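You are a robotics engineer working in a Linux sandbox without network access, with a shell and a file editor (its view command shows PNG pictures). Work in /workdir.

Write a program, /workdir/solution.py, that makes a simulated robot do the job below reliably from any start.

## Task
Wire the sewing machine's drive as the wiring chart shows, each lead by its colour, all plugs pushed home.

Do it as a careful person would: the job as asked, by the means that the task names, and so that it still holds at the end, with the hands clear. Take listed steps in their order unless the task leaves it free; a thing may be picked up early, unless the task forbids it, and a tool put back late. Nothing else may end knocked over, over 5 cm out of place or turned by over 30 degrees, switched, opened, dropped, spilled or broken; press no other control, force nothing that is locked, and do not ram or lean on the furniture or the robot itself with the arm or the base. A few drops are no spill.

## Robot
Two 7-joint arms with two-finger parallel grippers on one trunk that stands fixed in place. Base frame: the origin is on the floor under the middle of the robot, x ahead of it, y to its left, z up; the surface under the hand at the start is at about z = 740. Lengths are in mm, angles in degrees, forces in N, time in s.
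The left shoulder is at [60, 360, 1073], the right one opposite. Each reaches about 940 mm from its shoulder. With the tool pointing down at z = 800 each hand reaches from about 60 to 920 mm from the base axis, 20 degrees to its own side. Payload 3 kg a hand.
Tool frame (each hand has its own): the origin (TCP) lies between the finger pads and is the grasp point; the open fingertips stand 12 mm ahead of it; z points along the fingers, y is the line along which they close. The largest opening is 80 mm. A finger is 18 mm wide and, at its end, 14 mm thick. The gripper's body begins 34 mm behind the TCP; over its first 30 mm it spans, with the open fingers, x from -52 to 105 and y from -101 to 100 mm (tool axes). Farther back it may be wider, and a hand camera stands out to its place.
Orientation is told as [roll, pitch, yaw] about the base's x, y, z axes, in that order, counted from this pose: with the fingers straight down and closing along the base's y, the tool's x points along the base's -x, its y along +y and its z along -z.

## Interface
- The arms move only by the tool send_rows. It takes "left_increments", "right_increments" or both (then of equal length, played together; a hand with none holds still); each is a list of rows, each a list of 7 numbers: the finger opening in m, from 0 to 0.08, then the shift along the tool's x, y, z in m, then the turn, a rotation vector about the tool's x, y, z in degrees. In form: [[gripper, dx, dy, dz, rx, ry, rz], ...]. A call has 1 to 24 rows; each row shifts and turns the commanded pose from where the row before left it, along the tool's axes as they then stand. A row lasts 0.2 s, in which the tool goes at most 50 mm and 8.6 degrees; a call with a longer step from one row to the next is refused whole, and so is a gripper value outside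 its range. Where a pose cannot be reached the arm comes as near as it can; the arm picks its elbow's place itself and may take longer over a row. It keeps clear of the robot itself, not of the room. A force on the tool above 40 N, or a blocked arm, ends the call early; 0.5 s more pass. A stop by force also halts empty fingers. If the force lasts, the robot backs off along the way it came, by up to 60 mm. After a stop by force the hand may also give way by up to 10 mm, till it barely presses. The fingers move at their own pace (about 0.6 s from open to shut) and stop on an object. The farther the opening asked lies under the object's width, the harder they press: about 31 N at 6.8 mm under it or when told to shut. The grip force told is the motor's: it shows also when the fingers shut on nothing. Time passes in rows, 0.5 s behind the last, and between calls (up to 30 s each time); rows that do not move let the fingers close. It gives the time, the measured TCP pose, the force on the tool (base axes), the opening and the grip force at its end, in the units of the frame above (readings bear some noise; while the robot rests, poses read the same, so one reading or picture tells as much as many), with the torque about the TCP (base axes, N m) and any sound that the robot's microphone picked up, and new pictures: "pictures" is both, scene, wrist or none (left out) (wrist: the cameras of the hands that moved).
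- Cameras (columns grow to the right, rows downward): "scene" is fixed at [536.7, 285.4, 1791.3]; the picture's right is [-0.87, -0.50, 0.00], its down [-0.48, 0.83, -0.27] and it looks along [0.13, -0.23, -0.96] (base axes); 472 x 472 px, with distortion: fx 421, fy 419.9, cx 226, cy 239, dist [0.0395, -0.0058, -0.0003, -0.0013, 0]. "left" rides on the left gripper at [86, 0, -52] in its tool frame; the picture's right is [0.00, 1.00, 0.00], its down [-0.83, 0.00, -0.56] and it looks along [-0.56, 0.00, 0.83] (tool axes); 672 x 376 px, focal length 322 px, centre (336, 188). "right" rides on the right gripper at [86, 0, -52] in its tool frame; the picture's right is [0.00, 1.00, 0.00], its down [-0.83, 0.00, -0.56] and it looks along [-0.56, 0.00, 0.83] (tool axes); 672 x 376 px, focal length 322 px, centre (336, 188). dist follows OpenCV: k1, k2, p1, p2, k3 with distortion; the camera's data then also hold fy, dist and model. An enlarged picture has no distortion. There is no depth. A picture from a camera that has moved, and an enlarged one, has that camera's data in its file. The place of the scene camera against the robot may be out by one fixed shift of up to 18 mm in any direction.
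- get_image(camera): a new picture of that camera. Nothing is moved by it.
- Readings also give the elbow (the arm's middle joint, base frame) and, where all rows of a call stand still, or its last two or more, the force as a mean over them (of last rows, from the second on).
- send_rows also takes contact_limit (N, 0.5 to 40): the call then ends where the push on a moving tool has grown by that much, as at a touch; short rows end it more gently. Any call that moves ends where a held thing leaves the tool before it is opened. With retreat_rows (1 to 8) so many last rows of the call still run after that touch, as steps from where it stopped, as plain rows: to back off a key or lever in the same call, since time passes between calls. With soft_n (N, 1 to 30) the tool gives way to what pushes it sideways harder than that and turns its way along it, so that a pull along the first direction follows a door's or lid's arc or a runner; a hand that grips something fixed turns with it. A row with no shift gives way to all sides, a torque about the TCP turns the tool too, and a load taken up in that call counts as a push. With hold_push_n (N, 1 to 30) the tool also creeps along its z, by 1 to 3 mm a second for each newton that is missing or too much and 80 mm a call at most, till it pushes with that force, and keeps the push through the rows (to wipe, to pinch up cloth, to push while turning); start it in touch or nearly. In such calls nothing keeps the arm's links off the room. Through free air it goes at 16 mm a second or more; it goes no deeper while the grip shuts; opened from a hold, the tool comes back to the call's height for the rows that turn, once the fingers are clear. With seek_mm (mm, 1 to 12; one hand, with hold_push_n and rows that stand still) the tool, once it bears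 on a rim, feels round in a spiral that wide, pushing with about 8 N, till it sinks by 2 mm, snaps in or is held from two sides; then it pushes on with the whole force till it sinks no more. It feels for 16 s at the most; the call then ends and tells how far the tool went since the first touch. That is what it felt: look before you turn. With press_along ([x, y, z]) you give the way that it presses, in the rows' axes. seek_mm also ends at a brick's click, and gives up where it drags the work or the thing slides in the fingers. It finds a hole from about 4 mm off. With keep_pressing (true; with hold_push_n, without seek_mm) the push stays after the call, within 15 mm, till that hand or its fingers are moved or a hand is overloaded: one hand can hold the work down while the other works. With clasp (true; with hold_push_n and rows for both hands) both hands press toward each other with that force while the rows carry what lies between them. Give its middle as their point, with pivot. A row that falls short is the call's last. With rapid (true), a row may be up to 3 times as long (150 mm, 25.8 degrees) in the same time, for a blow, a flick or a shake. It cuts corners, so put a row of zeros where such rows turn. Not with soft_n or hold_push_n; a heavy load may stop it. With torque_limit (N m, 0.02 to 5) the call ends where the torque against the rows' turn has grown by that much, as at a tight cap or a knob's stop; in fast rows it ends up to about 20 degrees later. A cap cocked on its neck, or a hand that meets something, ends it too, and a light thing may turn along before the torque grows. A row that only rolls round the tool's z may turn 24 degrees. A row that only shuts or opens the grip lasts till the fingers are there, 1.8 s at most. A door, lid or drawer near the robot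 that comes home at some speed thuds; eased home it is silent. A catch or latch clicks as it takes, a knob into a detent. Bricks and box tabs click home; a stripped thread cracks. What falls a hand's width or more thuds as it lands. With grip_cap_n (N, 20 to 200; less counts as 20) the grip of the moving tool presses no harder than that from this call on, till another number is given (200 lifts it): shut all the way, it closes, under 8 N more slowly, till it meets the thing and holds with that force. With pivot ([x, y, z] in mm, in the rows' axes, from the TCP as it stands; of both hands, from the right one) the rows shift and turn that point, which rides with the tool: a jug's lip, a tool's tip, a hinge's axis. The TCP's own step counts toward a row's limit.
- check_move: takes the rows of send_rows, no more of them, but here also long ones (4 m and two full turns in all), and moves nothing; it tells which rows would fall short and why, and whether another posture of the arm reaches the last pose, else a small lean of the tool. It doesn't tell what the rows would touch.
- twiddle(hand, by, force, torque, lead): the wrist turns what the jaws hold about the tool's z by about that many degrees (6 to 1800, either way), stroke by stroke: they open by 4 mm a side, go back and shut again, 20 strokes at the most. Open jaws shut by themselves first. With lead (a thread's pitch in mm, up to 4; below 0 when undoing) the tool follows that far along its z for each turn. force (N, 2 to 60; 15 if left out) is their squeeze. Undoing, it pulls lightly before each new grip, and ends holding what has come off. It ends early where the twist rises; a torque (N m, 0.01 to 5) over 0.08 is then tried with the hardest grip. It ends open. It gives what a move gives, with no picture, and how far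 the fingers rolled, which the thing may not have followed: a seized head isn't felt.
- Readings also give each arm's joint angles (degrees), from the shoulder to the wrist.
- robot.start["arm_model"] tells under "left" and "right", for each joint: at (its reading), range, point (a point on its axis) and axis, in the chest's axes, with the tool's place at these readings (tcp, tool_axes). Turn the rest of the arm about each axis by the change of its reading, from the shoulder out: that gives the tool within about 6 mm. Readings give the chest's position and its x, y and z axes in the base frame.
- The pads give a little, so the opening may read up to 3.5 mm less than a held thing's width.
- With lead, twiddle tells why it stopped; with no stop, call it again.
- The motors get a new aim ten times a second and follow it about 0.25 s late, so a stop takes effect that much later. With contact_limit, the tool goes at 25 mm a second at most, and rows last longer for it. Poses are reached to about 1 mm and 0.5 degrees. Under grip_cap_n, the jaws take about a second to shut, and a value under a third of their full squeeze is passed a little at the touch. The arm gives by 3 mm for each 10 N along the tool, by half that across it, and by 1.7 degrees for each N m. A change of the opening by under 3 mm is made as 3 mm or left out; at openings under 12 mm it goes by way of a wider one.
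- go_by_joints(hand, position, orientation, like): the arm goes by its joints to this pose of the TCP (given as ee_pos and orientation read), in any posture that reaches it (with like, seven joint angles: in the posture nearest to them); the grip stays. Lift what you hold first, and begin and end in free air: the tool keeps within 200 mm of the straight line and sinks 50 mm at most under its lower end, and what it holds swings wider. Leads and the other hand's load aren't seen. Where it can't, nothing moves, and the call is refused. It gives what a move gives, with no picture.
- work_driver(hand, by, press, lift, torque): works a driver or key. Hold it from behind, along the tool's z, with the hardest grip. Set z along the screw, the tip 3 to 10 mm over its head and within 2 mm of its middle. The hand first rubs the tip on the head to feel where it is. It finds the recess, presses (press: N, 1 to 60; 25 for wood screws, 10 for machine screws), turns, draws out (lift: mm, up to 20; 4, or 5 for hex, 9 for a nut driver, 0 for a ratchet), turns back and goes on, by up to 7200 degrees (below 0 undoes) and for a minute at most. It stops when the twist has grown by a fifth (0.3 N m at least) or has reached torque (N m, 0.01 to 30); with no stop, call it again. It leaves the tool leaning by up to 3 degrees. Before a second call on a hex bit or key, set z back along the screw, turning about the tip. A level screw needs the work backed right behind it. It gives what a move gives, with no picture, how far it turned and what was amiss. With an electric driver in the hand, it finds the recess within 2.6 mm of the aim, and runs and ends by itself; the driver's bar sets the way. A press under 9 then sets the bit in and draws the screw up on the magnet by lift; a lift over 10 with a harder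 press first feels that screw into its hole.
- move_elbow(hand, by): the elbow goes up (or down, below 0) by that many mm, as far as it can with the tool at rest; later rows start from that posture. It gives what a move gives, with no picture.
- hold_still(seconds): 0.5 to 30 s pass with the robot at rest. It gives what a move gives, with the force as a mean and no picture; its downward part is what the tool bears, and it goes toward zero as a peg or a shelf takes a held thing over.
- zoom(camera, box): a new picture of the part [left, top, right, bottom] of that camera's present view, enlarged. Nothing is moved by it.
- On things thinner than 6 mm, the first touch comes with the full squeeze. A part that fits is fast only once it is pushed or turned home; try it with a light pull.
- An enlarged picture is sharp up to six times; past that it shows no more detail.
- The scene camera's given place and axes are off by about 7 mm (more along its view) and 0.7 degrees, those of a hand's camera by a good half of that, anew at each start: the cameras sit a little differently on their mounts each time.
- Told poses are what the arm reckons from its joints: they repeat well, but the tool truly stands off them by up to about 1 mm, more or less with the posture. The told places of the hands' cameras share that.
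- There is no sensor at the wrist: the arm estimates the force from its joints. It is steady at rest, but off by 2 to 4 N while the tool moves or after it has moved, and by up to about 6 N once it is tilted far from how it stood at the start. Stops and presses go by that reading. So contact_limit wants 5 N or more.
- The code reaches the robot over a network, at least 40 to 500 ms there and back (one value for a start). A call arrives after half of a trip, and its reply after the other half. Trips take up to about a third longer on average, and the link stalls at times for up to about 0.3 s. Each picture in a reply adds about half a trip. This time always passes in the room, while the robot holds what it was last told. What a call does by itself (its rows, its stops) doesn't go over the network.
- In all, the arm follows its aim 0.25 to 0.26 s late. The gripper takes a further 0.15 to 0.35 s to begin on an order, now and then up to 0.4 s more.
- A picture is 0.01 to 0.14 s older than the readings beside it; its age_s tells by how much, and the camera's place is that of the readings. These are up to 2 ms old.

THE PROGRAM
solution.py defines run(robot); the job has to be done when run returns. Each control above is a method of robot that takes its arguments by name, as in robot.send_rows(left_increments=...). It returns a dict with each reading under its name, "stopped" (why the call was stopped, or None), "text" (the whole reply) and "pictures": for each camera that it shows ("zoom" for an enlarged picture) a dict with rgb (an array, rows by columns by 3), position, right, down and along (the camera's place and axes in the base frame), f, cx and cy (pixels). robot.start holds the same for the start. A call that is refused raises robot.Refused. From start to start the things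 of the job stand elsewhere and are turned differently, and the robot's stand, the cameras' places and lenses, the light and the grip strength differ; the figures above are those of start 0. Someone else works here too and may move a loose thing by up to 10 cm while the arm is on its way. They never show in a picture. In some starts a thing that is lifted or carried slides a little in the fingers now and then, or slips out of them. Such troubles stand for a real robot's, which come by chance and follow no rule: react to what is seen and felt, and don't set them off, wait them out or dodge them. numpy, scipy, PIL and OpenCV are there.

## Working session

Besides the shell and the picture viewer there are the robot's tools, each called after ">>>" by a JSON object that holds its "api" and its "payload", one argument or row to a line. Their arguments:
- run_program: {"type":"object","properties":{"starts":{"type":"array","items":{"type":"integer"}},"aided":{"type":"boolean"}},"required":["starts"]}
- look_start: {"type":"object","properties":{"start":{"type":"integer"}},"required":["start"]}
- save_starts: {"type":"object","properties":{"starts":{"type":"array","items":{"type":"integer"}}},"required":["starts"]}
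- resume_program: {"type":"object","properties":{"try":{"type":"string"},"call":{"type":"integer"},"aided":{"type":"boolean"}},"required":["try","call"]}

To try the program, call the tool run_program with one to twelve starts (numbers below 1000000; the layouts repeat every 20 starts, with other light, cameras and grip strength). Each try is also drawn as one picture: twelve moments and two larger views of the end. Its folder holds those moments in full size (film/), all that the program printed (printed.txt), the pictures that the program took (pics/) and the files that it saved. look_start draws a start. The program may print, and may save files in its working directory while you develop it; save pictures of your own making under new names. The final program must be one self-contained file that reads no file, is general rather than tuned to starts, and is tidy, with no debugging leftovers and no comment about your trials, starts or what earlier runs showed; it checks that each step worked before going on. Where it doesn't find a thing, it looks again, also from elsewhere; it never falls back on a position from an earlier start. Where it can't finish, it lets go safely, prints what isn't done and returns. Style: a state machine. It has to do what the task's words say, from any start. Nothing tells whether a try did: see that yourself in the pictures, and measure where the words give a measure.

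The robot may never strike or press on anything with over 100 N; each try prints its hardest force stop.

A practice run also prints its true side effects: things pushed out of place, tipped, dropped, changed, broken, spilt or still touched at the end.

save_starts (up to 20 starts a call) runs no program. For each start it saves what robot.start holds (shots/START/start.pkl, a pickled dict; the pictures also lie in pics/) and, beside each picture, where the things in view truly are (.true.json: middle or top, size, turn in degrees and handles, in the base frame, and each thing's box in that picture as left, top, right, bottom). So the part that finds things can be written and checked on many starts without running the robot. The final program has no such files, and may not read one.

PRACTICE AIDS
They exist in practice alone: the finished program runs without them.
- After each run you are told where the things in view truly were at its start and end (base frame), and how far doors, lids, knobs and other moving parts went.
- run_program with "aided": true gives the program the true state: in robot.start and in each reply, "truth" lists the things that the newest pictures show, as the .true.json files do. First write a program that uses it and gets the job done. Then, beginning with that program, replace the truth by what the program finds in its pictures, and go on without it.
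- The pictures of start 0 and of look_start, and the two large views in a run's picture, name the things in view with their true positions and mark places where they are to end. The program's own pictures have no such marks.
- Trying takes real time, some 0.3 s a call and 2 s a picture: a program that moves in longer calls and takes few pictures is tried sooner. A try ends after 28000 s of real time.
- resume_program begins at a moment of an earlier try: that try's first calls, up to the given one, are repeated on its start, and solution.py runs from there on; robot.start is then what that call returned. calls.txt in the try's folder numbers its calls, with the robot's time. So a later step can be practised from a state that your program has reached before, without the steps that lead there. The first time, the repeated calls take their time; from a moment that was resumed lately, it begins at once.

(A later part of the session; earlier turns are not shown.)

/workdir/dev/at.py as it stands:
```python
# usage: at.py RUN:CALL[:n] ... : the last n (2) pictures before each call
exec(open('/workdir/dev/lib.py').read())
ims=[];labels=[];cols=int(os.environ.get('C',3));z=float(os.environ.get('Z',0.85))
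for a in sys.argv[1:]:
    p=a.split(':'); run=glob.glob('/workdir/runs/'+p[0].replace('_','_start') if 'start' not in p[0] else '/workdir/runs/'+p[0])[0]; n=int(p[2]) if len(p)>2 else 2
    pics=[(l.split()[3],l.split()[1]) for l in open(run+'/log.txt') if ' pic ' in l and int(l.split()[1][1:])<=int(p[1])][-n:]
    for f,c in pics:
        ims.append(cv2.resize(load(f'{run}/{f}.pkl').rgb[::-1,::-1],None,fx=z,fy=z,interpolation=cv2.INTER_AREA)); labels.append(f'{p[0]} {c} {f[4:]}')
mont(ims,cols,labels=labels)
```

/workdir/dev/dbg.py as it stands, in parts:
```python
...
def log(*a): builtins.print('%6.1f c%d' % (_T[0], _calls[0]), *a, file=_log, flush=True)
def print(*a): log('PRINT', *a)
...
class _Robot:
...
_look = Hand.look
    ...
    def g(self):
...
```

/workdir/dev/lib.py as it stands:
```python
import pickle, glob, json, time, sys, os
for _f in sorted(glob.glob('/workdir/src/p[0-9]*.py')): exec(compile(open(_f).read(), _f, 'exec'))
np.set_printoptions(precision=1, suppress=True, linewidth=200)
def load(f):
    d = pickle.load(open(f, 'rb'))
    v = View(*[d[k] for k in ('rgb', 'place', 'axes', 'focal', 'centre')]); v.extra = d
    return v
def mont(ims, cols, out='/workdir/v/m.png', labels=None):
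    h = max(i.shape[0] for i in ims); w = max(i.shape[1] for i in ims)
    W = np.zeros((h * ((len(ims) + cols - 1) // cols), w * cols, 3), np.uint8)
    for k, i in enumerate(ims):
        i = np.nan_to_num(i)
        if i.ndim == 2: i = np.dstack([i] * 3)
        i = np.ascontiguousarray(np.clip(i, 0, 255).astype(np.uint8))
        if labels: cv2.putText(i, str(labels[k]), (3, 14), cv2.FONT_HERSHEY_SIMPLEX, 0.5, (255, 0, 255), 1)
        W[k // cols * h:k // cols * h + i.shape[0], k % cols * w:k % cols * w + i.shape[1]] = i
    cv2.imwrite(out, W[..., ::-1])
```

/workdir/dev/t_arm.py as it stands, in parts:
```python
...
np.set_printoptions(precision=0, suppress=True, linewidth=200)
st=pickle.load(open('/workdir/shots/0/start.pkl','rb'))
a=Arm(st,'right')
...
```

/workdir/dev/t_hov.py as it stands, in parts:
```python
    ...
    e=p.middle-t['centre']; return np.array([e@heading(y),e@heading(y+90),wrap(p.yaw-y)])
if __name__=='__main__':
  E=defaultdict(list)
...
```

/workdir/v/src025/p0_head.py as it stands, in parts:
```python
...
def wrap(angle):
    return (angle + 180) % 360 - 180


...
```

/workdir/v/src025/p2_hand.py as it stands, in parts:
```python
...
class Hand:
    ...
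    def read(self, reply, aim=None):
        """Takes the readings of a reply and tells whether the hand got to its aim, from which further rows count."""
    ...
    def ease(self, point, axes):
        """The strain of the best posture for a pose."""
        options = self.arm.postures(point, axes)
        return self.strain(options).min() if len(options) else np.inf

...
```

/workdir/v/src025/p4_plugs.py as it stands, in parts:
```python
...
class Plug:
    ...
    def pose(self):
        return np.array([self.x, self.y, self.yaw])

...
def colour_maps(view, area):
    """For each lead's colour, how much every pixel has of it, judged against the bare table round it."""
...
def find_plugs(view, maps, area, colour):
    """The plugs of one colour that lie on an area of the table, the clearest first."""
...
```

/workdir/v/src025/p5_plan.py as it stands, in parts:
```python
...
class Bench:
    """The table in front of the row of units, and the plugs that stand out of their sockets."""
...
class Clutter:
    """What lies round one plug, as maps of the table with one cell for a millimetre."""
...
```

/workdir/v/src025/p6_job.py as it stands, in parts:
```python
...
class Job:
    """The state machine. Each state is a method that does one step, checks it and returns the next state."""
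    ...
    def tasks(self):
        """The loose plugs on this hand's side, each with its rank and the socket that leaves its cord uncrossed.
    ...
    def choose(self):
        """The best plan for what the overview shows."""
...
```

>>> {"api": "run_program", "payload": {
  "starts": [0,1,3,4,5,6,7,8]
}}

```text
start 0: the program ran to its end; ended at 985 s after 565 calls; force stops 0; side effects: none; picture: runs/025_start0/film.png
truly, at the start (base frame, mm): red lead middle [710.0, 291.0, 743.0]; red plug middle [697.0, 145.0, 749.0], turned -23.0 degrees; red plug middle [664.0, 159.0, 749.0], turned -23.0 degrees; yellow lead middle [574.0, 377.0, 744.0]; yellow plug middle [609.0, 234.0, 747.0], turned 8.0 degrees; yellow plug middle [573.0, 235.0, 747.0], turned 5.0 degrees; green lead middle [541.0, 336.0, 743.0]; green plug middle [532.0, 192.0, 747.0], turned -9.0 degrees; green plug middle [497.0, 199.0, 747.0], turned -9.0 degrees; blue lead middle [617.0, -113.0, 744.0]; blue plug middle [700.0, 0.0, 747.0], turned -24.0 degrees; blue plug middle [668.0, 28.0, 747.0], turned -28.0 degrees; black lead middle [601.0, -60.0, 744.0]; black plug middle [609.0, 80.0, 746.0], turned 6.0 degrees; black plug middle [573.0, 81.0, 746.0], turned 1.0 degrees; white lead middle [481.0, -168.0, 743.0]
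truly, at the end (base frame, mm): red lead middle [604.0, 250.0, 760.0]; red plug middle [732.0, 355.0, 774.0], turned 90.0 degrees; red plug middle [732.0, 159.0, 774.0], turned 90.0 degrees; yellow lead middle [591.0, 251.0, 759.0]; yellow plug middle [732.0, 295.0, 774.0], turned 90.0 degrees; yellow plug middle [732.0, 198.0, 774.0], turned 90.0 degrees; green lead middle [544.0, 440.0, 748.0]; green plug middle [731.0, 465.0, 774.0], turned 90.0 degrees; green plug middle [512.0, 253.0, 747.0], turned 5.0 degrees; blue lead middle [626.0, -51.0, 756.0]; blue plug middle [731.0, -97.0, 774.0], turned -89.0 degrees; blue plug middle [732.0, 42.0, 774.0], turned -89.0 degrees; black lead middle [631.0, -40.0, 765.0]; black plug middle [731.0, -198.0, 774.0], turned -91.0 degrees; black plug middle [731.0, 81.0, 774.0], turned -89.0 degrees; white lead middle [611.0, -140.0, 756.0]
END t=984 vacant ['3'] tries 14 troubles 0

start 1: the program ran to its end; ended at 1193 s after 595 calls; force stops 0; side effects: none; picture: runs/025_start1/film.png
truly, at the start (base frame, mm): red lead middle [582.0, 222.0, 748.0]; red plug middle [653.0, 98.0, 749.0], turned 21.0 degrees; red plug middle [619.0, 85.0, 749.0], turned 21.0 degrees; yellow lead middle [586.0, 392.0, 743.0]; yellow plug middle [546.0, 254.0, 747.0], turned -23.0 degrees; yellow plug middle [513.0, 268.0, 747.0], turned -23.0 degrees; green lead middle [480.0, 262.0, 743.0]; green plug middle [548.0, 134.0, 747.0], turned 14.0 degrees; green plug middle [513.0, 125.0, 747.0], turned 14.0 degrees; blue lead middle [651.0, -171.0, 743.0]; blue plug middle [642.0, -27.0, 747.0], turned 11.0 degrees; blue plug middle [607.0, -34.0, 747.0], turned 11.0 degrees; black lead middle [549.0, -153.0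, 743.0]; black plug middle [564.0, -12.0, 746.0], turned 1.0 degrees; black plug middle [528.0, -12.0, 746.0], turned 1.0 degrees; white lead middle [450.0, -227.0, 743.0]
truly, at the end (base frame, mm): red lead middle [548.0, 265.0, 754.0]; red plug middle [682.0, 355.0, 774.0], turned 90.0 degrees; red plug middle [682.0, 159.0, 774.0], turned 90.0 degrees; yellow lead middle [542.0, 253.0, 755.0]; yellow plug middle [681.0, 295.0, 774.0], turned 91.0 degrees; yellow plug middle [682.0, 198.0, 774.0], turned 89.0 degrees; green lead middle [576.0, 288.0, 756.0]; green plug middle [681.0, 464.0, 774.0], turned 93.0 degrees; green plug middle [682.0, 119.0, 774.0], turned 90.0 degrees; blue lead middle [545.0, -40.0, 753.0]; blue plug middle [682.0, -97.0, 774.0], turned -89.0 degrees; blue plug middle [682.0, 42.0, 774.0], turned -90.0 degrees; black lead middle [560.0, -57.0, 756.0]; black plug middle [680.0, -198.0, 774.0], turned -91.0 degrees; black plug middle [681.0, 80.0, 774.0], turned -90.0 degrees; white lead middle [560.0, -140.0, 757.0]
END t=1192 vacant [] tries 15 troubles 0

start 3: the program ran to its end; ended at 1034 s after 645 calls; force stops 0; side effects: none; picture: runs/025_start3/film.png
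truly, at the start (base frame, mm): red lead middle [573.0, 408.0, 743.0]; red plug middle [606.0, 267.0, 749.0], turned 6.0 degrees; red plug middle [570.0, 264.0, 749.0], turned 6.0 degrees; yellow lead middle [505.0, 235.0, 743.0]; yellow plug middle [565.0, 104.0, 747.0], turned 17.0 degrees; yellow plug middle [531.0, 93.0, 747.0], turned 17.0 degrees; green lead middle [415.0, 423.0, 743.0]; green plug middle [437.0, 280.0, 747.0], turned 1.0 degrees; green plug middle [401.0, 279.0, 747.0], turned 1.0 degrees; blue lead middle [585.0, -205.0, 743.0]; blue plug middle [578.0, -59.0, 747.0], turned 19.0 degrees; blue plug middle [544.0, -70.0, 747.0], turned 19.0 degrees; black lead middle [451.0, -147.0, 744.0]; black plug middle [498.0, -8.0, 746.0], turned -14.0 degrees; black plug middle [465.0, -10.0, 746.0], turned -12.0 degrees; white lead middle [423.0, -38.0, 743.0]
truly, at the end (base frame, mm): red lead middle [501.0, 270.0, 753.0]; red plug middle [632.0, 355.0, 774.0], turned 90.0 degrees; red plug middle [632.0, 159.0, 774.0], turned 90.0 degrees; yellow lead middle [493.0, 240.0, 753.0]; yellow plug middle [632.0, 295.0, 774.0], turned 90.0 degrees; yellow plug middle [632.0, 198.0, 774.0], turned 90.0 degrees; green lead middle [525.0, 288.0, 756.0]; green plug middle [632.0, 465.0, 774.0], turned 91.0 degrees; green plug middle [632.0, 120.0, 774.0], turned 89.0 degrees; blue lead middle [509.0, -35.0, 756.0]; blue plug middle [632.0, -96.0, 774.0], turned -91.0 degrees; blue plug middle [632.0, 42.0, 774.0], turned -89.0 degrees; black lead middle [514.0, -66.0, 753.0]; black plug middle [631.0, -198.0, 774.0], turned -90.0 degrees; black plug middle [630.0, 80.0, 773.0], turned -89.0 degrees; white lead middle [511.0, -133.0, 755.0]
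END t=1033 vacant [] tries 17 troubles 0

start 4: the program ran to its end; ended at 1436 s after 837 calls; force stops 0; side effects: none; picture: runs/025_start4/film.png
truly, at the start (base frame, mm): red lead middle [614.0, 191.0, 743.0]; red plug middle [606.0, 45.0, 749.0], turned -22.0 degrees; red plug middle [572.0, 58.0, 749.0], turned -21.0 degrees; yellow lead middle [521.0, 187.0, 743.0]; yellow plug middle [468.0, 53.0, 747.0], turned -29.0 degrees; yellow plug middle [436.0, 70.0, 747.0], turned -29.0 degrees; green lead middle [421.0, 296.0, 743.0]; green plug middle [442.0, 154.0, 747.0], turned 1.0 degrees; green plug middle [406.0, 153.0, 747.0], turned 1.0 degrees; blue lead middle [514.0, -188.0, 744.0]; blue plug middle [581.0, -60.0, 747.0], turned -20.0 degrees; blue plug middle [548.0, -48.0, 747.0], turned -20.0 degrees; black lead middle [482.0, -206.0, 745.0]; black plug middle [491.0, -63.0, 746.0], turned -3.0 degrees; black plug middle [464.0, -68.0, 746.0], turned -3.0 degrees; white lead middle [425.0, -244.0, 743.0]
truly, at the end (base frame, mm): red lead middle [531.0, 157.0, 745.0]; red plug middle [611.0, 29.0, 749.0], turned 16.0 degrees; red plug middle [631.0, 109.0, 773.0], turned 89.0 degrees; yellow lead middle [493.0, 203.0, 754.0]; yellow plug middle [632.0, 245.0, 774.0], turned 90.0 degrees; yellow plug middle [629.0, 148.0, 774.0], turned 88.0 degrees; green lead middle [527.0, 245.0, 754.0]; green plug middle [632.0, 415.0, 774.0], turned 91.0 degrees; green plug middle [632.0, 70.0, 774.0], turned 88.0 degrees; blue lead middle [494.0, -76.0, 753.0]; blue plug middle [631.0, -147.0, 774.0], turned -90.0 degrees; blue plug middle [632.0, -9.0, 774.0], turned -89.0 degrees; black lead middle [510.0, -109.0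, 756.0]; black plug middle [631.0, -248.0, 774.0], turned -90.0 degrees; black plug middle [631.0, 30.0, 774.0], turned -90.0 degrees; white lead middle [512.0, -188.0, 755.0]
END t=1436 vacant ['power'] tries 29 troubles 15

start 5: the program ran to its end; ended at 1125 s after 635 calls; force stops 0; side effects: none; picture: runs/025_start5/film.png
truly, at the start (base frame, mm): red lead middle [556.0, 190.0, 748.0]; red plug middle [524.0, 68.0, 749.0], turned 3.0 degrees; red plug middle [488.0, 67.0, 749.0], turned 3.0 degrees; yellow lead middle [559.0, 268.0, 743.0]; yellow plug middle [599.0, 129.0, 747.0], turned 9.0 degrees; yellow plug middle [563.0, 124.0, 747.0], turned 9.0 degrees; green lead middle [482.0, 279.0, 743.0]; green plug middle [514.0, 138.0, 747.0], turned 5.0 degrees; green plug middle [478.0, 135.0, 747.0], turned 5.0 degrees; blue lead middle [563.0, -194.0, 743.0]; blue plug middle [582.0, -51.0, 747.0], turned 0.0 degrees; blue plug middle [546.0, -51.0, 747.0], turned 0.0 degrees; black lead middle [463.0, -173.0, 743.0]; black plug middle [502.0, -36.0, 746.0], turned -9.0 degrees; black plug middle [466.0, -31.0, 746.0], turned -9.0 degrees; white lead middle [344.0, -228.0, 728.0]
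truly, at the end (base frame, mm): red lead middle [509.0, 238.0, 758.0]; red plug middle [632.0, 305.0, 774.0], turned 90.0 degrees; red plug middle [632.0, 109.0, 774.0], turned 90.0 degrees; yellow lead middle [494.0, 214.0, 753.0]; yellow plug middle [632.0, 245.0, 774.0], turned 90.0 degrees; yellow plug middle [632.0, 148.0, 774.0], turned 90.0 degrees; green lead middle [526.0, 242.0, 757.0]; green plug middle [632.0, 415.0, 774.0], turned 91.0 degrees; green plug middle [632.0, 70.0, 774.0], turned 90.0 degrees; blue lead middle [496.0, -94.0, 752.0]; blue plug middle [631.0, -147.0, 774.0], turned -89.0 degrees; blue plug middle [632.0, -8.0, 774.0], turned -89.0 degrees; black lead middle [510.0, -106.0, 756.0]; black plug middle [631.0, -247.0, 774.0], turned -91.0 degrees; black plug middle [630.0, 30.0, 774.0], turned -89.0 degrees; white lead middle [511.0, -192.0, 758.0]
END t=1124 vacant [] tries 17 troubles 0

start 6: the program ran to its end; ended at 1025 s after 634 calls; force stops 0; side effects: none; picture: runs/025_start6/film.png
truly, at the start (base frame, mm): red lead middle [640.0, 150.0, 743.0]; red plug middle [604.0, 9.0, 749.0], turned -30.0 degrees; red plug middle [573.0, 27.0, 749.0], turned -30.0 degrees; yellow lead middle [525.0, 142.0, 743.0]; yellow plug middle [498.0, 5.0, 747.0], turned -11.0 degrees; yellow plug middle [462.0, 11.0, 747.0], turned -11.0 degrees; green lead middle [381.0, 206.0, 724.0]; green plug middle [476.0, 103.0, 747.0], turned 37.0 degrees; green plug middle [447.0, 82.0, 747.0], turned 36.0 degrees; blue lead middle [641.0, -236.0, 744.0]; blue plug middle [665.0, -95.0, 747.0], turned -4.0 degrees; blue plug middle [633.0, -93.0, 747.0], turned 8.0 degrees; black lead middle [591.0, -202.0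, 744.0]; black plug middle [572.0, -61.0, 746.0], turned 14.0 degrees; black plug middle [537.0, -69.0, 746.0], turned 16.0 degrees; white lead middle [472.0, -253.0, 743.0]
truly, at the end (base frame, mm): red lead middle [555.0, 160.0, 753.0]; red plug middle [682.0, 255.0, 774.0], turned 90.0 degrees; red plug middle [682.0, 59.0, 774.0], turned 90.0 degrees; yellow lead middle [544.0, 162.0, 753.0]; yellow plug middle [682.0, 195.0, 774.0], turned 90.0 degrees; yellow plug middle [682.0, 98.0, 774.0], turned 90.0 degrees; green lead middle [575.0, 192.0, 757.0]; green plug middle [682.0, 365.0, 774.0], turned 92.0 degrees; green plug middle [682.0, 20.0, 774.0], turned 89.0 degrees; blue lead middle [593.0, -172.0, 757.0]; blue plug middle [682.0, -196.0, 774.0], turned -92.0 degrees; blue plug middle [683.0, -58.0, 774.0], turned -90.0 degrees; black lead middle [614.0, -181.0, 758.0]; black plug middle [681.0, -298.0, 774.0], turned -90.0 degrees; black plug middle [681.0, -19.0, 774.0], turned -90.0 degrees; white lead middle [573.0, -220.0, 768.0]
END t=1024 vacant [] tries 18 troubles 1

start 7: the program ran to its end; ended at 1189 s after 705 calls; force stops 0; side effects: none; picture: runs/025_start7/film.png
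truly, at the start (base frame, mm): red lead middle [568.0, 299.0, 743.0]; red plug middle [643.0, 176.0, 749.0], turned 24.0 degrees; red plug middle [610.0, 162.0, 749.0], turned 24.0 degrees; yellow lead middle [479.0, 117.0, 743.0]; yellow plug middle [531.0, -15.0, 747.0], turned 15.0 degrees; yellow plug middle [496.0, -24.0, 747.0], turned 15.0 degrees; green lead middle [441.0, 192.0, 743.0]; green plug middle [478.0, 52.0, 747.0], turned 8.0 degrees; green plug middle [442.0, 48.0, 747.0], turned 8.0 degrees; blue lead middle [589.0, -180.0, 743.0]; blue plug middle [627.0, -40.0, 747.0], turned -8.0 degrees; blue plug middle [592.0, -35.0, 747.0], turned -8.0 degrees; black lead middle [494.0, -291.0, 744.0]; black plug middle [551.0, -160.0, 746.0], turned -18.0 degrees; black plug middle [515.0, -150.0, 746.0], turned -15.0 degrees; white lead middle [446.0, -239.0, 744.0]
truly, at the end (base frame, mm): red lead middle [551.0, 156.0, 752.0]; red plug middle [682.0, 255.0, 774.0], turned 90.0 degrees; red plug middle [682.0, 59.0, 774.0], turned 90.0 degrees; yellow lead middle [546.0, 166.0, 755.0]; yellow plug middle [682.0, 195.0, 774.0], turned 90.0 degrees; yellow plug middle [682.0, 98.0, 774.0], turned 90.0 degrees; green lead middle [574.0, 193.0, 757.0]; green plug middle [682.0, 365.0, 774.0], turned 91.0 degrees; green plug middle [682.0, 20.0, 774.0], turned 89.0 degrees; blue lead middle [548.0, -150.0, 752.0]; blue plug middle [682.0, -197.0, 774.0], turned -89.0 degrees; blue plug middle [682.0, -58.0, 774.0], turned -90.0 degrees; black lead middle [597.0, -196.0, 760.0]; black plug middle [681.0, -298.0, 774.0], turned -90.0 degrees; black plug middle [680.0, -20.0, 774.0], turned -87.0 degrees; white lead middle [616.0, -222.0, 763.0]
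END t=1188 vacant [] tries 20 troubles 2

start 8: the program ran to its end; ended at 997 s after 608 calls; force stops 0; side effects: none; picture: runs/025_start8/film.png
truly, at the start (base frame, mm): red lead middle [584.0, 324.0, 743.0]; red plug middle [641.0, 192.0, 749.0], turned 16.0 degrees; red plug middle [606.0, 182.0, 749.0], turned 16.0 degrees; yellow lead middle [502.0, 116.0, 743.0]; yellow plug middle [512.0, -24.0, 747.0], turned 5.0 degrees; yellow plug middle [476.0, -27.0, 747.0], turned 5.0 degrees; green lead middle [426.0, 252.0, 743.0]; green plug middle [467.0, 114.0, 747.0], turned 9.0 degrees; green plug middle [432.0, 108.0, 747.0], turned 9.0 degrees; blue lead middle [662.0, -178.0, 743.0]; blue plug middle [639.0, -33.0, 747.0], turned 34.0 degrees; blue plug middle [610.0, -53.0, 747.0], turned 34.0 degrees; black lead middle [585.0, -295.0, 743.0]; black plug middle [539.0, -160.0, 746.0], turned 26.0 degrees; black plug middle [507.0, -176.0, 746.0], turned 26.0 degrees; white lead middle [463.0, -247.0, 743.0]
truly, at the end (base frame, mm): red lead middle [549.0, 160.0, 752.0]; red plug middle [682.0, 255.0, 774.0], turned 90.0 degrees; red plug middle [682.0, 59.0, 774.0], turned 90.0 degrees; yellow lead middle [546.0, 175.0, 755.0]; yellow plug middle [682.0, 195.0, 774.0], turned 90.0 degrees; yellow plug middle [682.0, 98.0, 774.0], turned 90.0 degrees; green lead middle [575.0, 191.0, 758.0]; green plug middle [682.0, 365.0, 774.0], turned 92.0 degrees; green plug middle [682.0, 20.0, 774.0], turned 89.0 degrees; blue lead middle [569.0, -118.0, 755.0]; blue plug middle [682.0, -196.0, 774.0], turned -91.0 degrees; blue plug middle [682.0, -58.0, 774.0], turned -90.0 degrees; black lead middle [562.0, -163.0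, 753.0]; black plug middle [680.0, -297.0, 774.0], turned -91.0 degrees; black plug middle [681.0, -19.0, 774.0], turned -90.0 degrees; white lead middle [560.0, -233.0, 757.0]
END t=997 vacant [] tries 16 troubles 0
```

```bash
cd /workdir; dev/s '025_start[04]' 230
```

```text
== 025_start0
F 746 Y 100
21 c14 white d207 y-137 74°  op19 c0.3 lamp |w11.6 |h8.6 ok
92 c52 black d136 y-20 95°  op19 c0.3 lifter |w11.9 |h10.2 ok
162 c92 blue d46 y-113 72°  sk-45 op39 c8.5 panel |w16.5 |h6.0 |E n1 8.1 |P n11 11.3 snap |UNHOOK c131 z75
267 c156 green d213 y92 -98°  op23 c2.0 treadle |w16.5 |h9.3 ok
338 c194 red d81 y60 -108° BODY sk128 op60 c7.2 None |w17.0 |to d163 y52 87° c3.8
381 c217 red d45 y36 -111° BODY sk135 op54 c5.8 None |w29.4 |to d157 y-26 24° c5.0
425 c240 red d154 y-24 -117°  op24 c0.4 power |w17.0 |h7.9 ok
498 c280 yellow d137 y135 -79°  op23 RUN-24 c5.2 encoder |w16.5 |h10.3 ok
567 c322 black d164 y-114 92°  op19 c0.3 4 |w11.9 |h10.0 ok
639 c364 red d166 y87 -95°  op32 c0.6 2 |w17.0 |h8.5 ok
711 c406 blue d49 y-128 79° BODY sk-60 op54 c7.8 None |w29.7 |to d98 y-146 19° c2.6
751 c429 blue d66 y-127 49°  sk-22 op35 c2.3 5 |w16.5 |h8.6 ok
826 c470 yellow d177 y80 -55°  op25 c0.6 1 |w16.2 |h9.7 ok
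892 c510 white d243 y-131 82°  op19 c0.3 6 |w11.6 |h9.4 ok |gaps tre:-0.5 pow:-2.0 enc:-2.5 2:-2.5 1:-1.5 |gaps lam:-1.5 lif:1.0 pan:1.5 4:0.5 5:0.5 6:-3.0 !!c565 not done: the green lead is not in the socket 3
== 025_start4
F 645 Y 50
20 c14 white d229 y-151 100°  op19 c0.3 lamp |w11.6 |h9.8 ok
88 c53 black d154 y-113 88°  op19 RUN-46 c5.5 lifter |w11.6 |h10.4 ok
155 c93 blue d98 y-101 65°  op23 c2.1 None |w16.5 |to d168 y-78 50° c2.5
194 c116 blue d64 y-112 70°  sk-30 op39 c3.4 panel |w16.5 |h8.3 |E n2 8.9(1.3,-0.5) |P n6 11.9(1.3,-0.6) snap
281 c167 green d204 y105 -89°  op23 c1.9 treadle |w16.5 |h9.5 ok
353 c207 red d73 y8 -111° BODY sk128 ln10 op66 c7.1 None |w17.1 |to d123 y-117 39° c7.8
397 c230 red d106 y-99 -120°  sk30 op48 c3.3 None |w17.1 |to d130 y-2 -105° c5.3
441 c253 yellow d176 y3 -123°  op23 c2.1 encoder |w16.5 |h8.5 ok
508 c291 red d140 y-23 -119°  op26 c0.6 2 |w16.8 |h8.2 |E n2 8.9 |P n6 12.6 snap
585 c334 blue d168 y-81 70°  op25 c0.4 5 |w16.2 |h11.3 ok
652 c374 yellow d170 y109 -75°  op25 c0.4 1 |w16.2 |h9.2 ok
720 c415 black d179 y-139 71°  op19 c0.3 4 |w11.6 |h10.1 ok
786 c455 green d241 y121 -82°  op25 c0.4 3 |w16.5 |h9.2 ok
861 c498 white d277 y-221 74°  op23 c0.7 6 |w11.9 !!c514 carry: HELD
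904 c525 white d248 y-211 68°  op19 c0.3 6 |w11.9 !!c541 carry: HELD
947 c553 white d239 y-209 69°  op21 c0.5 6 |w11.9 |h10.2 ok
1018 c596 red d43 y-58 -87° CORD sk45 op48 c25.3 None |w3.2 dz2.3 !!c609 move_aside: HELD
1061 c621 red d25 y-42 -73° CORD sk15 op18 c14.6 None !!c629 take: met red plug
1089 c637 red d26 y-42 -75° CORD op18 c15.1 None !!c645 take: the fingers missed the red plug
1121 c654 red d26 y-42 -70° CORD ln10 op18 c15.4 None !!c662 take: the fingers missed the red plug
1150 c671 red d26 y-41 -68° CORD sk30 op26 c16.4 None !!c679 take: met red plug
1177 c687 red d26 y-41 -70° CORD sk30 ln10 op26 c17.5 None !!c695 take: the fingers missed the red plug
1208 c704 red d27 y-37 -72° CORD op18 c19.1 None !!c712 take: the fingers missed the red plug
1239 c721 red d28 y-38 -69° CORD op18 c17.5 None !!c730 take: the fingers missed the red plug
1270 c739 red d28 y-38 -66° CORD ln10 op18 c19.3 None !!c746 take: the fingers missed the red plug
1299 c755 red d28 y-37 -70° CORD sk15 op18 c19.0 None !!c763 take: met red plug
1326 c771 red d28 y-37 -72° CORD sk-15 op18 c19.8 None !!c780 take: the fingers missed the red plug
1357 c789 red d28 y-38 -69° CORD sk15 op36 c21.6 None |w3.8 !!c802 move_aside: HELD
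1400 c816 red d30 y-31 -70° CORD sk30 op26 c20.4 None !!c824 take: met red plug |gaps tre:0.5 enc:-2.0 2:0.0 1:1.5 3:-0.5 |gaps lam:-1.5 lif:0.5 pan:0.5 5:0.0 4:0.5 6:0.0 !!c837 not done: the red lead is not in the socket power
```

```bash
cd /workdir; C=3 Z=0.9 python dev/at.py 025_0:565:9
```

```text
(no output)
```

View /workdir/v/m.png

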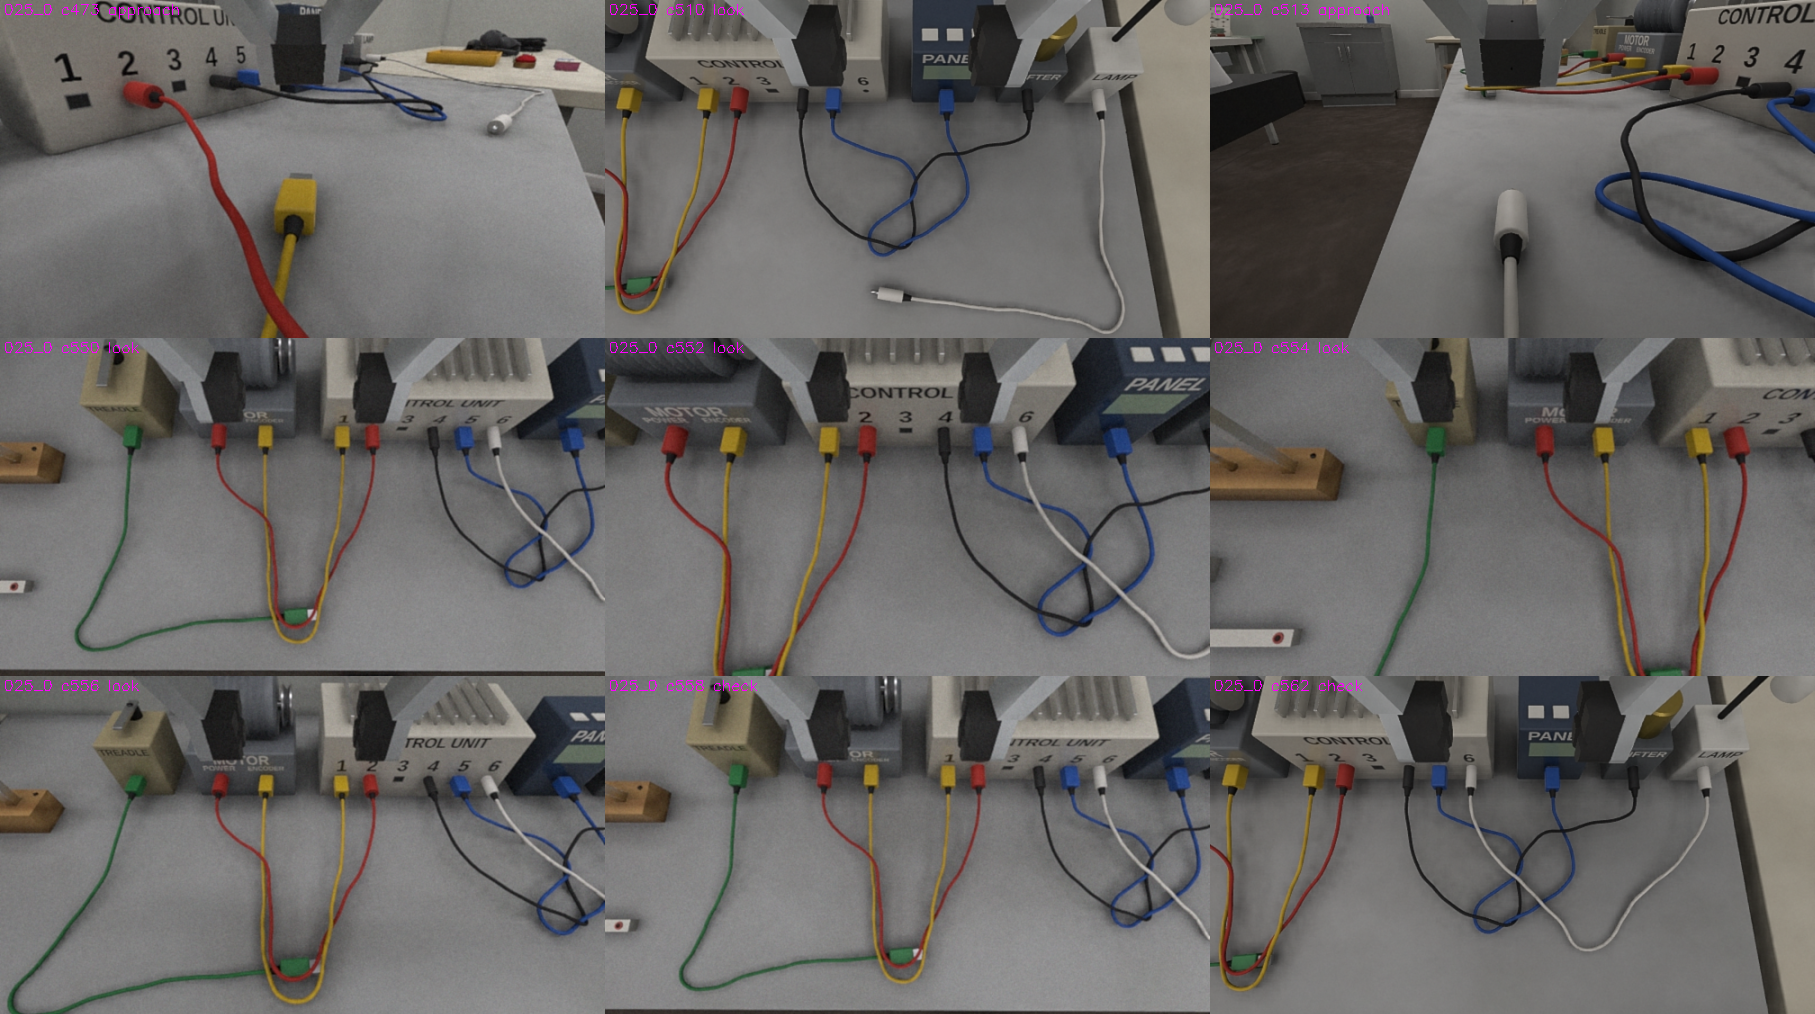

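```bash
cd /workdir; grep -E "plugs |grasp |STATE (look|change|check)" runs/025_start0/log.txt | tail -32 | cut -c1-220
```

```text
 707.0 c403 STATE look right
 711.9 c406   plugs yellow(569.6 182.4 -60 m0.79) blue(696.7 -27.5 79 m0.95) white(503.2 -30.8 81 m0.87)
 711.9 c406   grasp blue(696.7 -27.5 79 m0.95) BODY (689 -30 19) sk-60 ln30 op54 c7.8 None cpu 1.7
 750.2 c427 STATE look right
 751.9 c429   plugs yellow(569.4 182.0 -62 m0.80) blue(680.4 -26.9 49 m0.96) white(503.0 -30.5 81 m0.86)
 751.9 c429   grasp blue(680.4 -26.9 49 m0.96) BEHIND (675 -32 26) sk-22 ln30 op35 c2.3 5 cpu 1.2
 819.7 c466 STATE change_hands right
 823.9 c468 STATE look left
 826.5 c470   plugs yellow(569.0 180.5 -55 m0.92) white(502.7 -32.6 81 m0.75)
 826.5 c470   grasp yellow(569.0 180.5 -55 m0.92) BEHIND (564 188 -55) sk0 ln30 op25 c0.6 1 cpu 1.1
 885.0 c506 STATE change_hands left
 887.5 c507 STATE look right
 892.5 c510   plugs white(503.1 -30.3 82 m0.86)
 892.5 c510   grasp white(503.1 -30.3 82 m0.86) BEHIND (502 -39 82) sk0 ln30 op19 c0.3 6 cpu 1.0
 955.1 c546 STATE change_hands right
 959.0 c548 STATE look left
 961.7 c550   grasp -> look cpu 0.2
 961.7 c550 STATE look left
 963.5 c552   grasp -> look cpu 0.1
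 963.5 c552 STATE look left
 966.1 c554   grasp -> look cpu 0.2
 966.1 c554 STATE look left
 969.2 c556   grasp -> change_hands cpu 0.2
 969.2 c556 STATE change_hands left
 969.2 c556 STATE check left
 971.7 c558 STATE look left
 971.7 c558   grasp -> change_hands cpu 0.0
 971.7 c558 STATE change_hands left
 974.6 c559 STATE check right
 979.0 c562 STATE look right
 979.0 c562   grasp -> change_hands cpu 0.0
 979.0 c562 STATE change_hands right
```

```bash
cd /workdir; cat > dev/t_occ.py <<'E'
exec(open('/workdir/dev/lib.py').read())
run=sys.argv[1]; colour=sys.argv[2]; c0=int(sys.argv[3]); c1=int(sys.argv[4])
for f in sorted(glob.glob(f'/workdir/runs/{run}/*_look.pkl')):
    v=load(f); e=v.extra
    if not c0<=e['call']<=c1: continue
    b=Bench(np.mean([e['sockets'][n] for n in '123456'],0)); maps=colour_maps(v,b.area)
    print(e['call'], [(round(p.x),round(p.y),round(p.yaw),round(float(p.match),2)) for p in find_plugs(v,maps,b.area,colour)])
E
python dev/t_occ.py 025_start0 green 330 560; C=3 Z=0.9 python dev/at.py 025_4:207:1 025_4:230:1 025_4:253:1 025_4:291:1 025_4:374:1 025_4:596:1 025_4:621:2 025_4:816:1
```

```text
364 [(744, 482, -2, 0.85), (504, 260, -82, 0.73)]
406 []
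429 []
470 [(745, 482, -1, 0.85), (508, 257, -89, 0.33)]
510 []
550 [(744, 482, -1, 0.85), (512, 256, -85, 0.33)]
552 []
554 [(747, 473, 0, 0.94)]
556 [(512, 256, -88, 0.33)]
```

View /workdir/v/m.png

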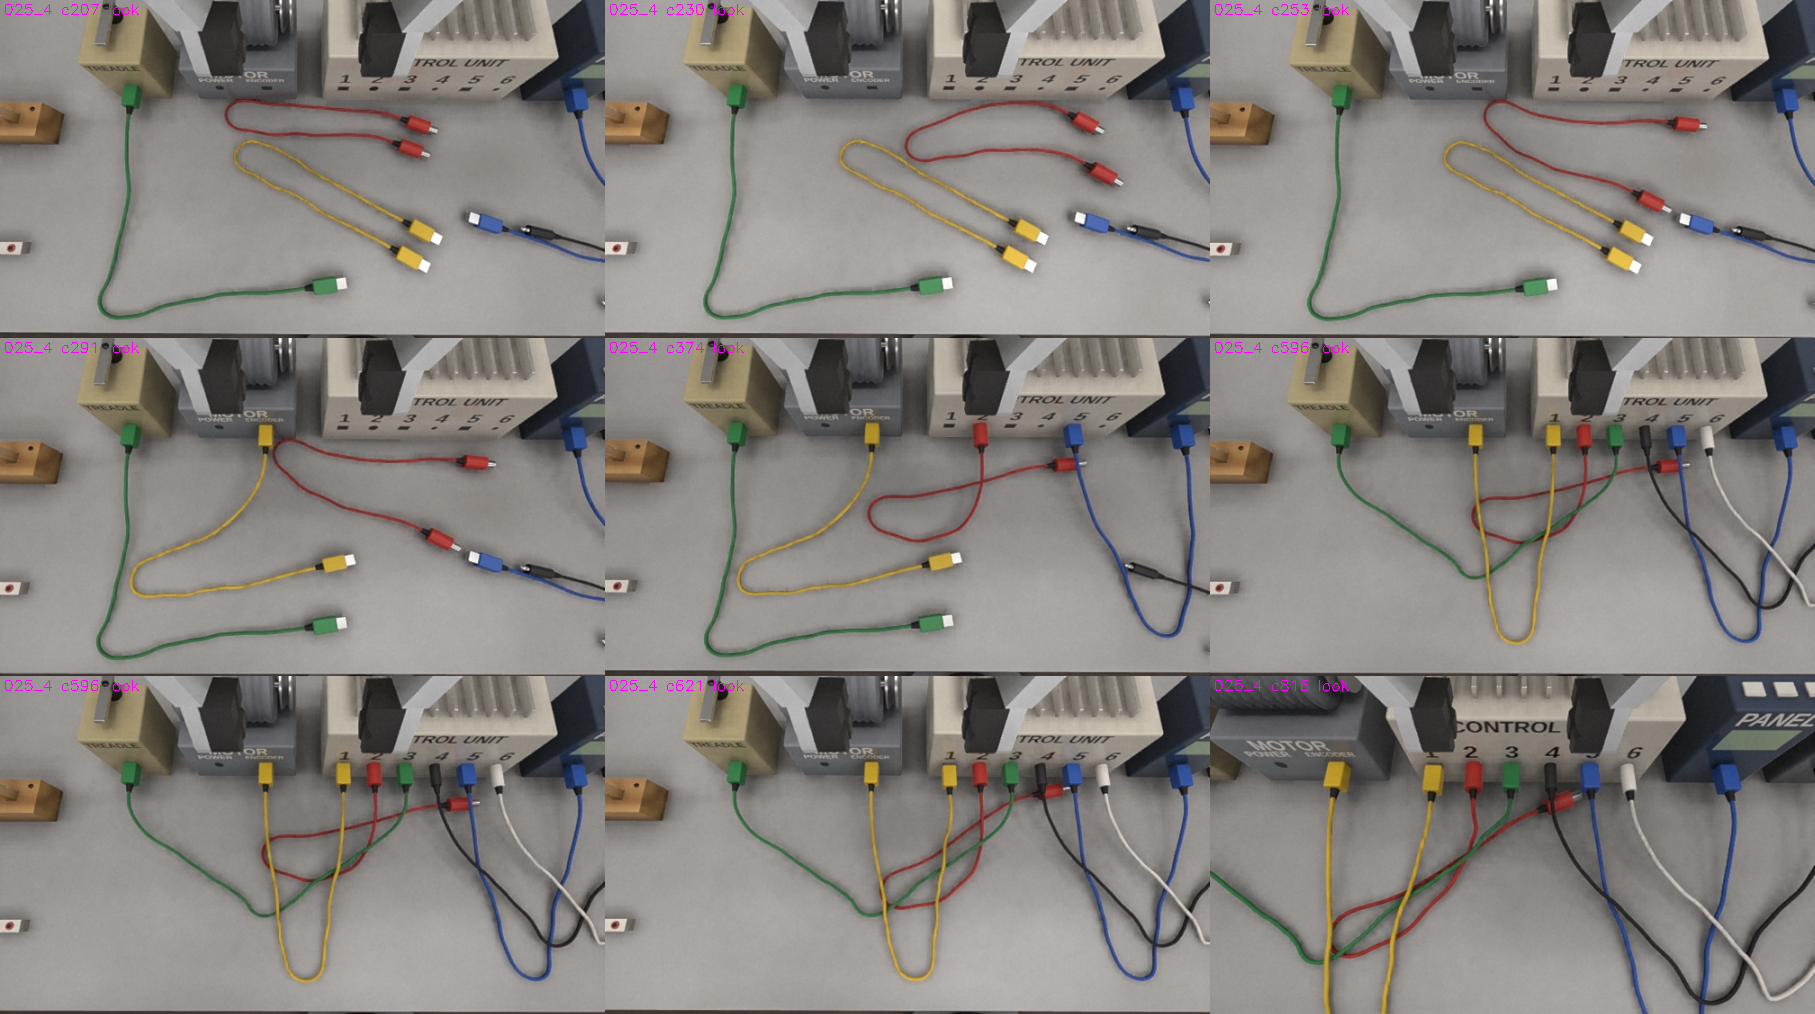

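```bash
cd /workdir; cat > dev/replay.py <<'E'
# replay(run, call): a Job as it stood at the overview taken at that call
exec(open('/workdir/dev/lib.py').read())
class Fake:
    Refused = KeyError
    def __init__(s, run):
        s.start = dict(pickle.load(open('/workdir/shots/0/start.pkl', 'rb')), **pickle.load(open(f'/workdir/runs/{run}/model.pk', 'rb')))
def looks(run):
    out = []
    for l in open(f'/workdir/runs/{run}/log.txt'):
        if ' pic ' in l and l.split()[3].endswith('_look'): out.append((int(l.split()[1][1:]), f'/workdir/runs/{run}/{l.split()[3]}.pkl'))
    return out
def job_at(run, call):
    v = load([f for c, f in looks(run) if c <= call][-1]); e = v.extra
    j = Job(Fake(run))
    if e['hand'] == 'left': j.hand, j.other = j.other, j.hand
    j.sockets[j.hand] = e['sockets']; j.bench = j.hand.bench = Bench(np.mean([e['sockets'][n] for n in '123456'], 0)); j.bench.seated = e['seated']
    j.overview = v; j.maps = colour_maps(v, j.bench.area)
    return j
def P(j, p): return '%s d%.0f y%.0f %.0f° m%.2f' % (p.colour, j.bench.face - p.x, p.y - j.bench.middle, p.yaw, p.match)
def G(g): return g and '%s sk%.0f ln%.0f op%.0f run%.0f yaw%.0f c%.1f' % (g.hold, g.skew, g.lean, g.opening, g.run_in, wrap(g.yaw), g.cost)
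if __name__ == '__main__' and sys.argv[0].endswith('replay.py'):
    for a in sys.argv[1:]:
        run, call = a.split(':'); j = job_at(run.replace('_', '_start'), int(call)); best = j.choose()
        print(a, 'best', best and (P(j, best.grasp.plug), G(best.grasp), best.socket))
        for rank, plug, socket in sorted(j.tasks(), key=lambda t: t[0]):
            c = Clutter(j.bench, j.overview, j.maps, j.plugs, plug)
            print('   %.0f' % rank, P(j, plug), socket, [(len(gs), G(gs[0]), round(float(j.hand.ease(*gs[0].pose())), 1)) for gs in map(c.grasps, ('behind', 'body', 'cord')) if gs])
E
python dev/replay.py 025_4:207 025_4:230 025_4:253 025_4:374
```

```text
025_4:207 best ('red d72 y9 -112° m0.94', 'body sk128 ln10 op60 run0 yaw15 c7.0', None)
   20 red d39 y-4 -110° m0.96 power [(11, 'body sk120 ln30 op66 run0 yaw10 c8.2', 0.4)]
   40 yellow d176 y4 -119° m0.87 encoder [(200, 'behind sk0 ln30 op23 run0 yaw-119 c2.0', 0.0), (200, 'body sk0 ln10 op30 run0 yaw-119 c5.0', 0.0), (200, 'cord sk0 ln30 op18 run0 yaw-119 c8.6', 0.0)]
   80 red d72 y9 -112° m0.94 2 [(195, 'body sk128 ln10 op60 run0 yaw15 c7.0', 0.0), (1, 'cord sk60 ln30 op48 run0 yaw-28 c27.0', 0.4)]
   88 green d240 y122 -81° m0.78 3 [(200, 'behind sk0 ln30 op25 run0 yaw-81 c0.4', 0.1), (200, 'body sk0 ln30 op24 run0 yaw-81 c2.7', 0.1), (200, 'cord sk-180 ln10 op26 run0 yaw99 c8.4', 0.4)]
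   100 yellow d207 y22 -118° m0.84 1 [(200, 'behind sk0 ln30 op23 run0 yaw-118 c2.0', 0.0), (200, 'body sk0 ln30 op30 run0 yaw-118 c5.0', 0.0), (200, 'cord sk-180 ln10 op18 run0 yaw62 c8.6', 0.1)]
025_4:230 best ('red d105 y-98 -121° m0.87', 'behind sk38 ln30 op48 run0 yaw-83 c3.5', None)
   20 red d36 y-85 -124° m0.96 power []
   40 yellow d176 y4 -124° m0.92 encoder [(200, 'behind sk0 ln30 op23 run0 yaw-124 c2.2', 0.0), (200, 'body sk0 ln30 op30 run0 yaw-124 c5.0', 0.0), (200, 'cord sk0 ln10 op26 run0 yaw-124 c8.4', 0.0)]
   80 green d240 y122 -81° m0.77 3 [(200, 'behind sk0 ln30 op25 run0 yaw-81 c0.4', 0.1), (200, 'body sk0 ln30 op24 run0 yaw-81 c2.7', 0.1), (200, 'cord sk0 ln30 op26 run0 yaw-81 c8.4', 0.2)]
   80 red d105 y-98 -121° m0.87 2 [(200, 'behind sk38 ln30 op48 run0 yaw-83 c3.5', 0.0), (200, 'body sk-180 ln10 op24 run0 yaw59 c3.7', 0.2), (74, 'cord sk165 ln10 op36 run0 yaw44 c8.8', 0.1)]
   100 yellow d207 y22 -125° m0.88 1 [(200, 'behind sk0 ln30 op23 run0 yaw-125 c2.3', 0.0), (200, 'body sk0 ln30 op30 run0 yaw-125 c5.0', 0.0), (200, 'cord sk0 ln30 op18 run0 yaw-105 c8.6', 0.0)]
025_4:253 best ('yellow d176 y4 -124° m0.89', 'behind sk0 ln30 op23 run0 yaw-124 c1.8', 'encoder')
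   20 red d36 y-81 -95° m0.86 power []
   40 yellow d176 y4 -124° m0.89 encoder [(200, 'behind sk0 ln30 op23 run0 yaw-124 c1.8', 0.0), (200, 'body sk0 ln10 op30 run0 yaw-124 c5.0', 0.0), (200, 'cord sk0 ln10 op26 run0 yaw-124 c8.4', 0.0)]
   80 green d240 y122 -81° m0.78 3 [(200, 'behind sk0 ln30 op25 run0 yaw-81 c0.4', 0.1), (200, 'body sk0 ln10 op24 run0 yaw-81 c2.7', 0.0), (200, 'cord sk0 ln30 op26 run0 yaw-81 c8.4', 0.2)]
   80 red d139 y-23 -119° m0.93 2 [(200, 'behind sk0 ln30 op30 run0 yaw-119 c0.7', 0.0), (200, 'body sk0 ln10 op24 run0 yaw-119 c2.7', 0.0), (200, 'cord sk-180 ln10 op26 run0 yaw61 c8.4', 0.0)]
   100 yellow d208 y22 -119° m0.86 1 [(200, 'behind sk0 ln30 op23 run0 yaw-119 c1.9', 0.0), (200, 'body sk0 ln10 op30 run0 yaw-119 c5.2', 0.0), (200, 'cord sk0 ln10 op18 run0 yaw-119 c8.6', 0.0)]
025_4:374 best ('yellow d170 y110 -80° m0.88', 'behind sk0 ln30 op23 run0 yaw-80 c0.6', '1')
   69 red d42 y-59 -87° m0.64 power [(131, 'body sk68 ln30 op66 run0 yaw-20 c17.7', 0.1), (15, 'cord sk45 ln10 op48 run0 yaw-27 c20.1', 0.0)]
   82 yellow d170 y110 -80° m0.88 1 [(200, 'behind sk0 ln30 op23 run0 yaw-80 c0.6', 0.0), (200, 'body sk0 ln10 op24 run0 yaw-80 c2.7', 0.0), (200, 'cord sk-180 ln10 op18 run0 yaw105 c8.6', 0.5)]
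   83 green d240 y122 -81° m0.76 3 [(200, 'behind sk0 ln30 op25 run0 yaw-81 c0.4', 0.1), (200, 'body sk0 ln30 op24 run0 yaw-81 c2.7', 0.1), (200, 'cord sk-180 ln30 op26 run0 yaw99 c8.4', 0.4)]
```

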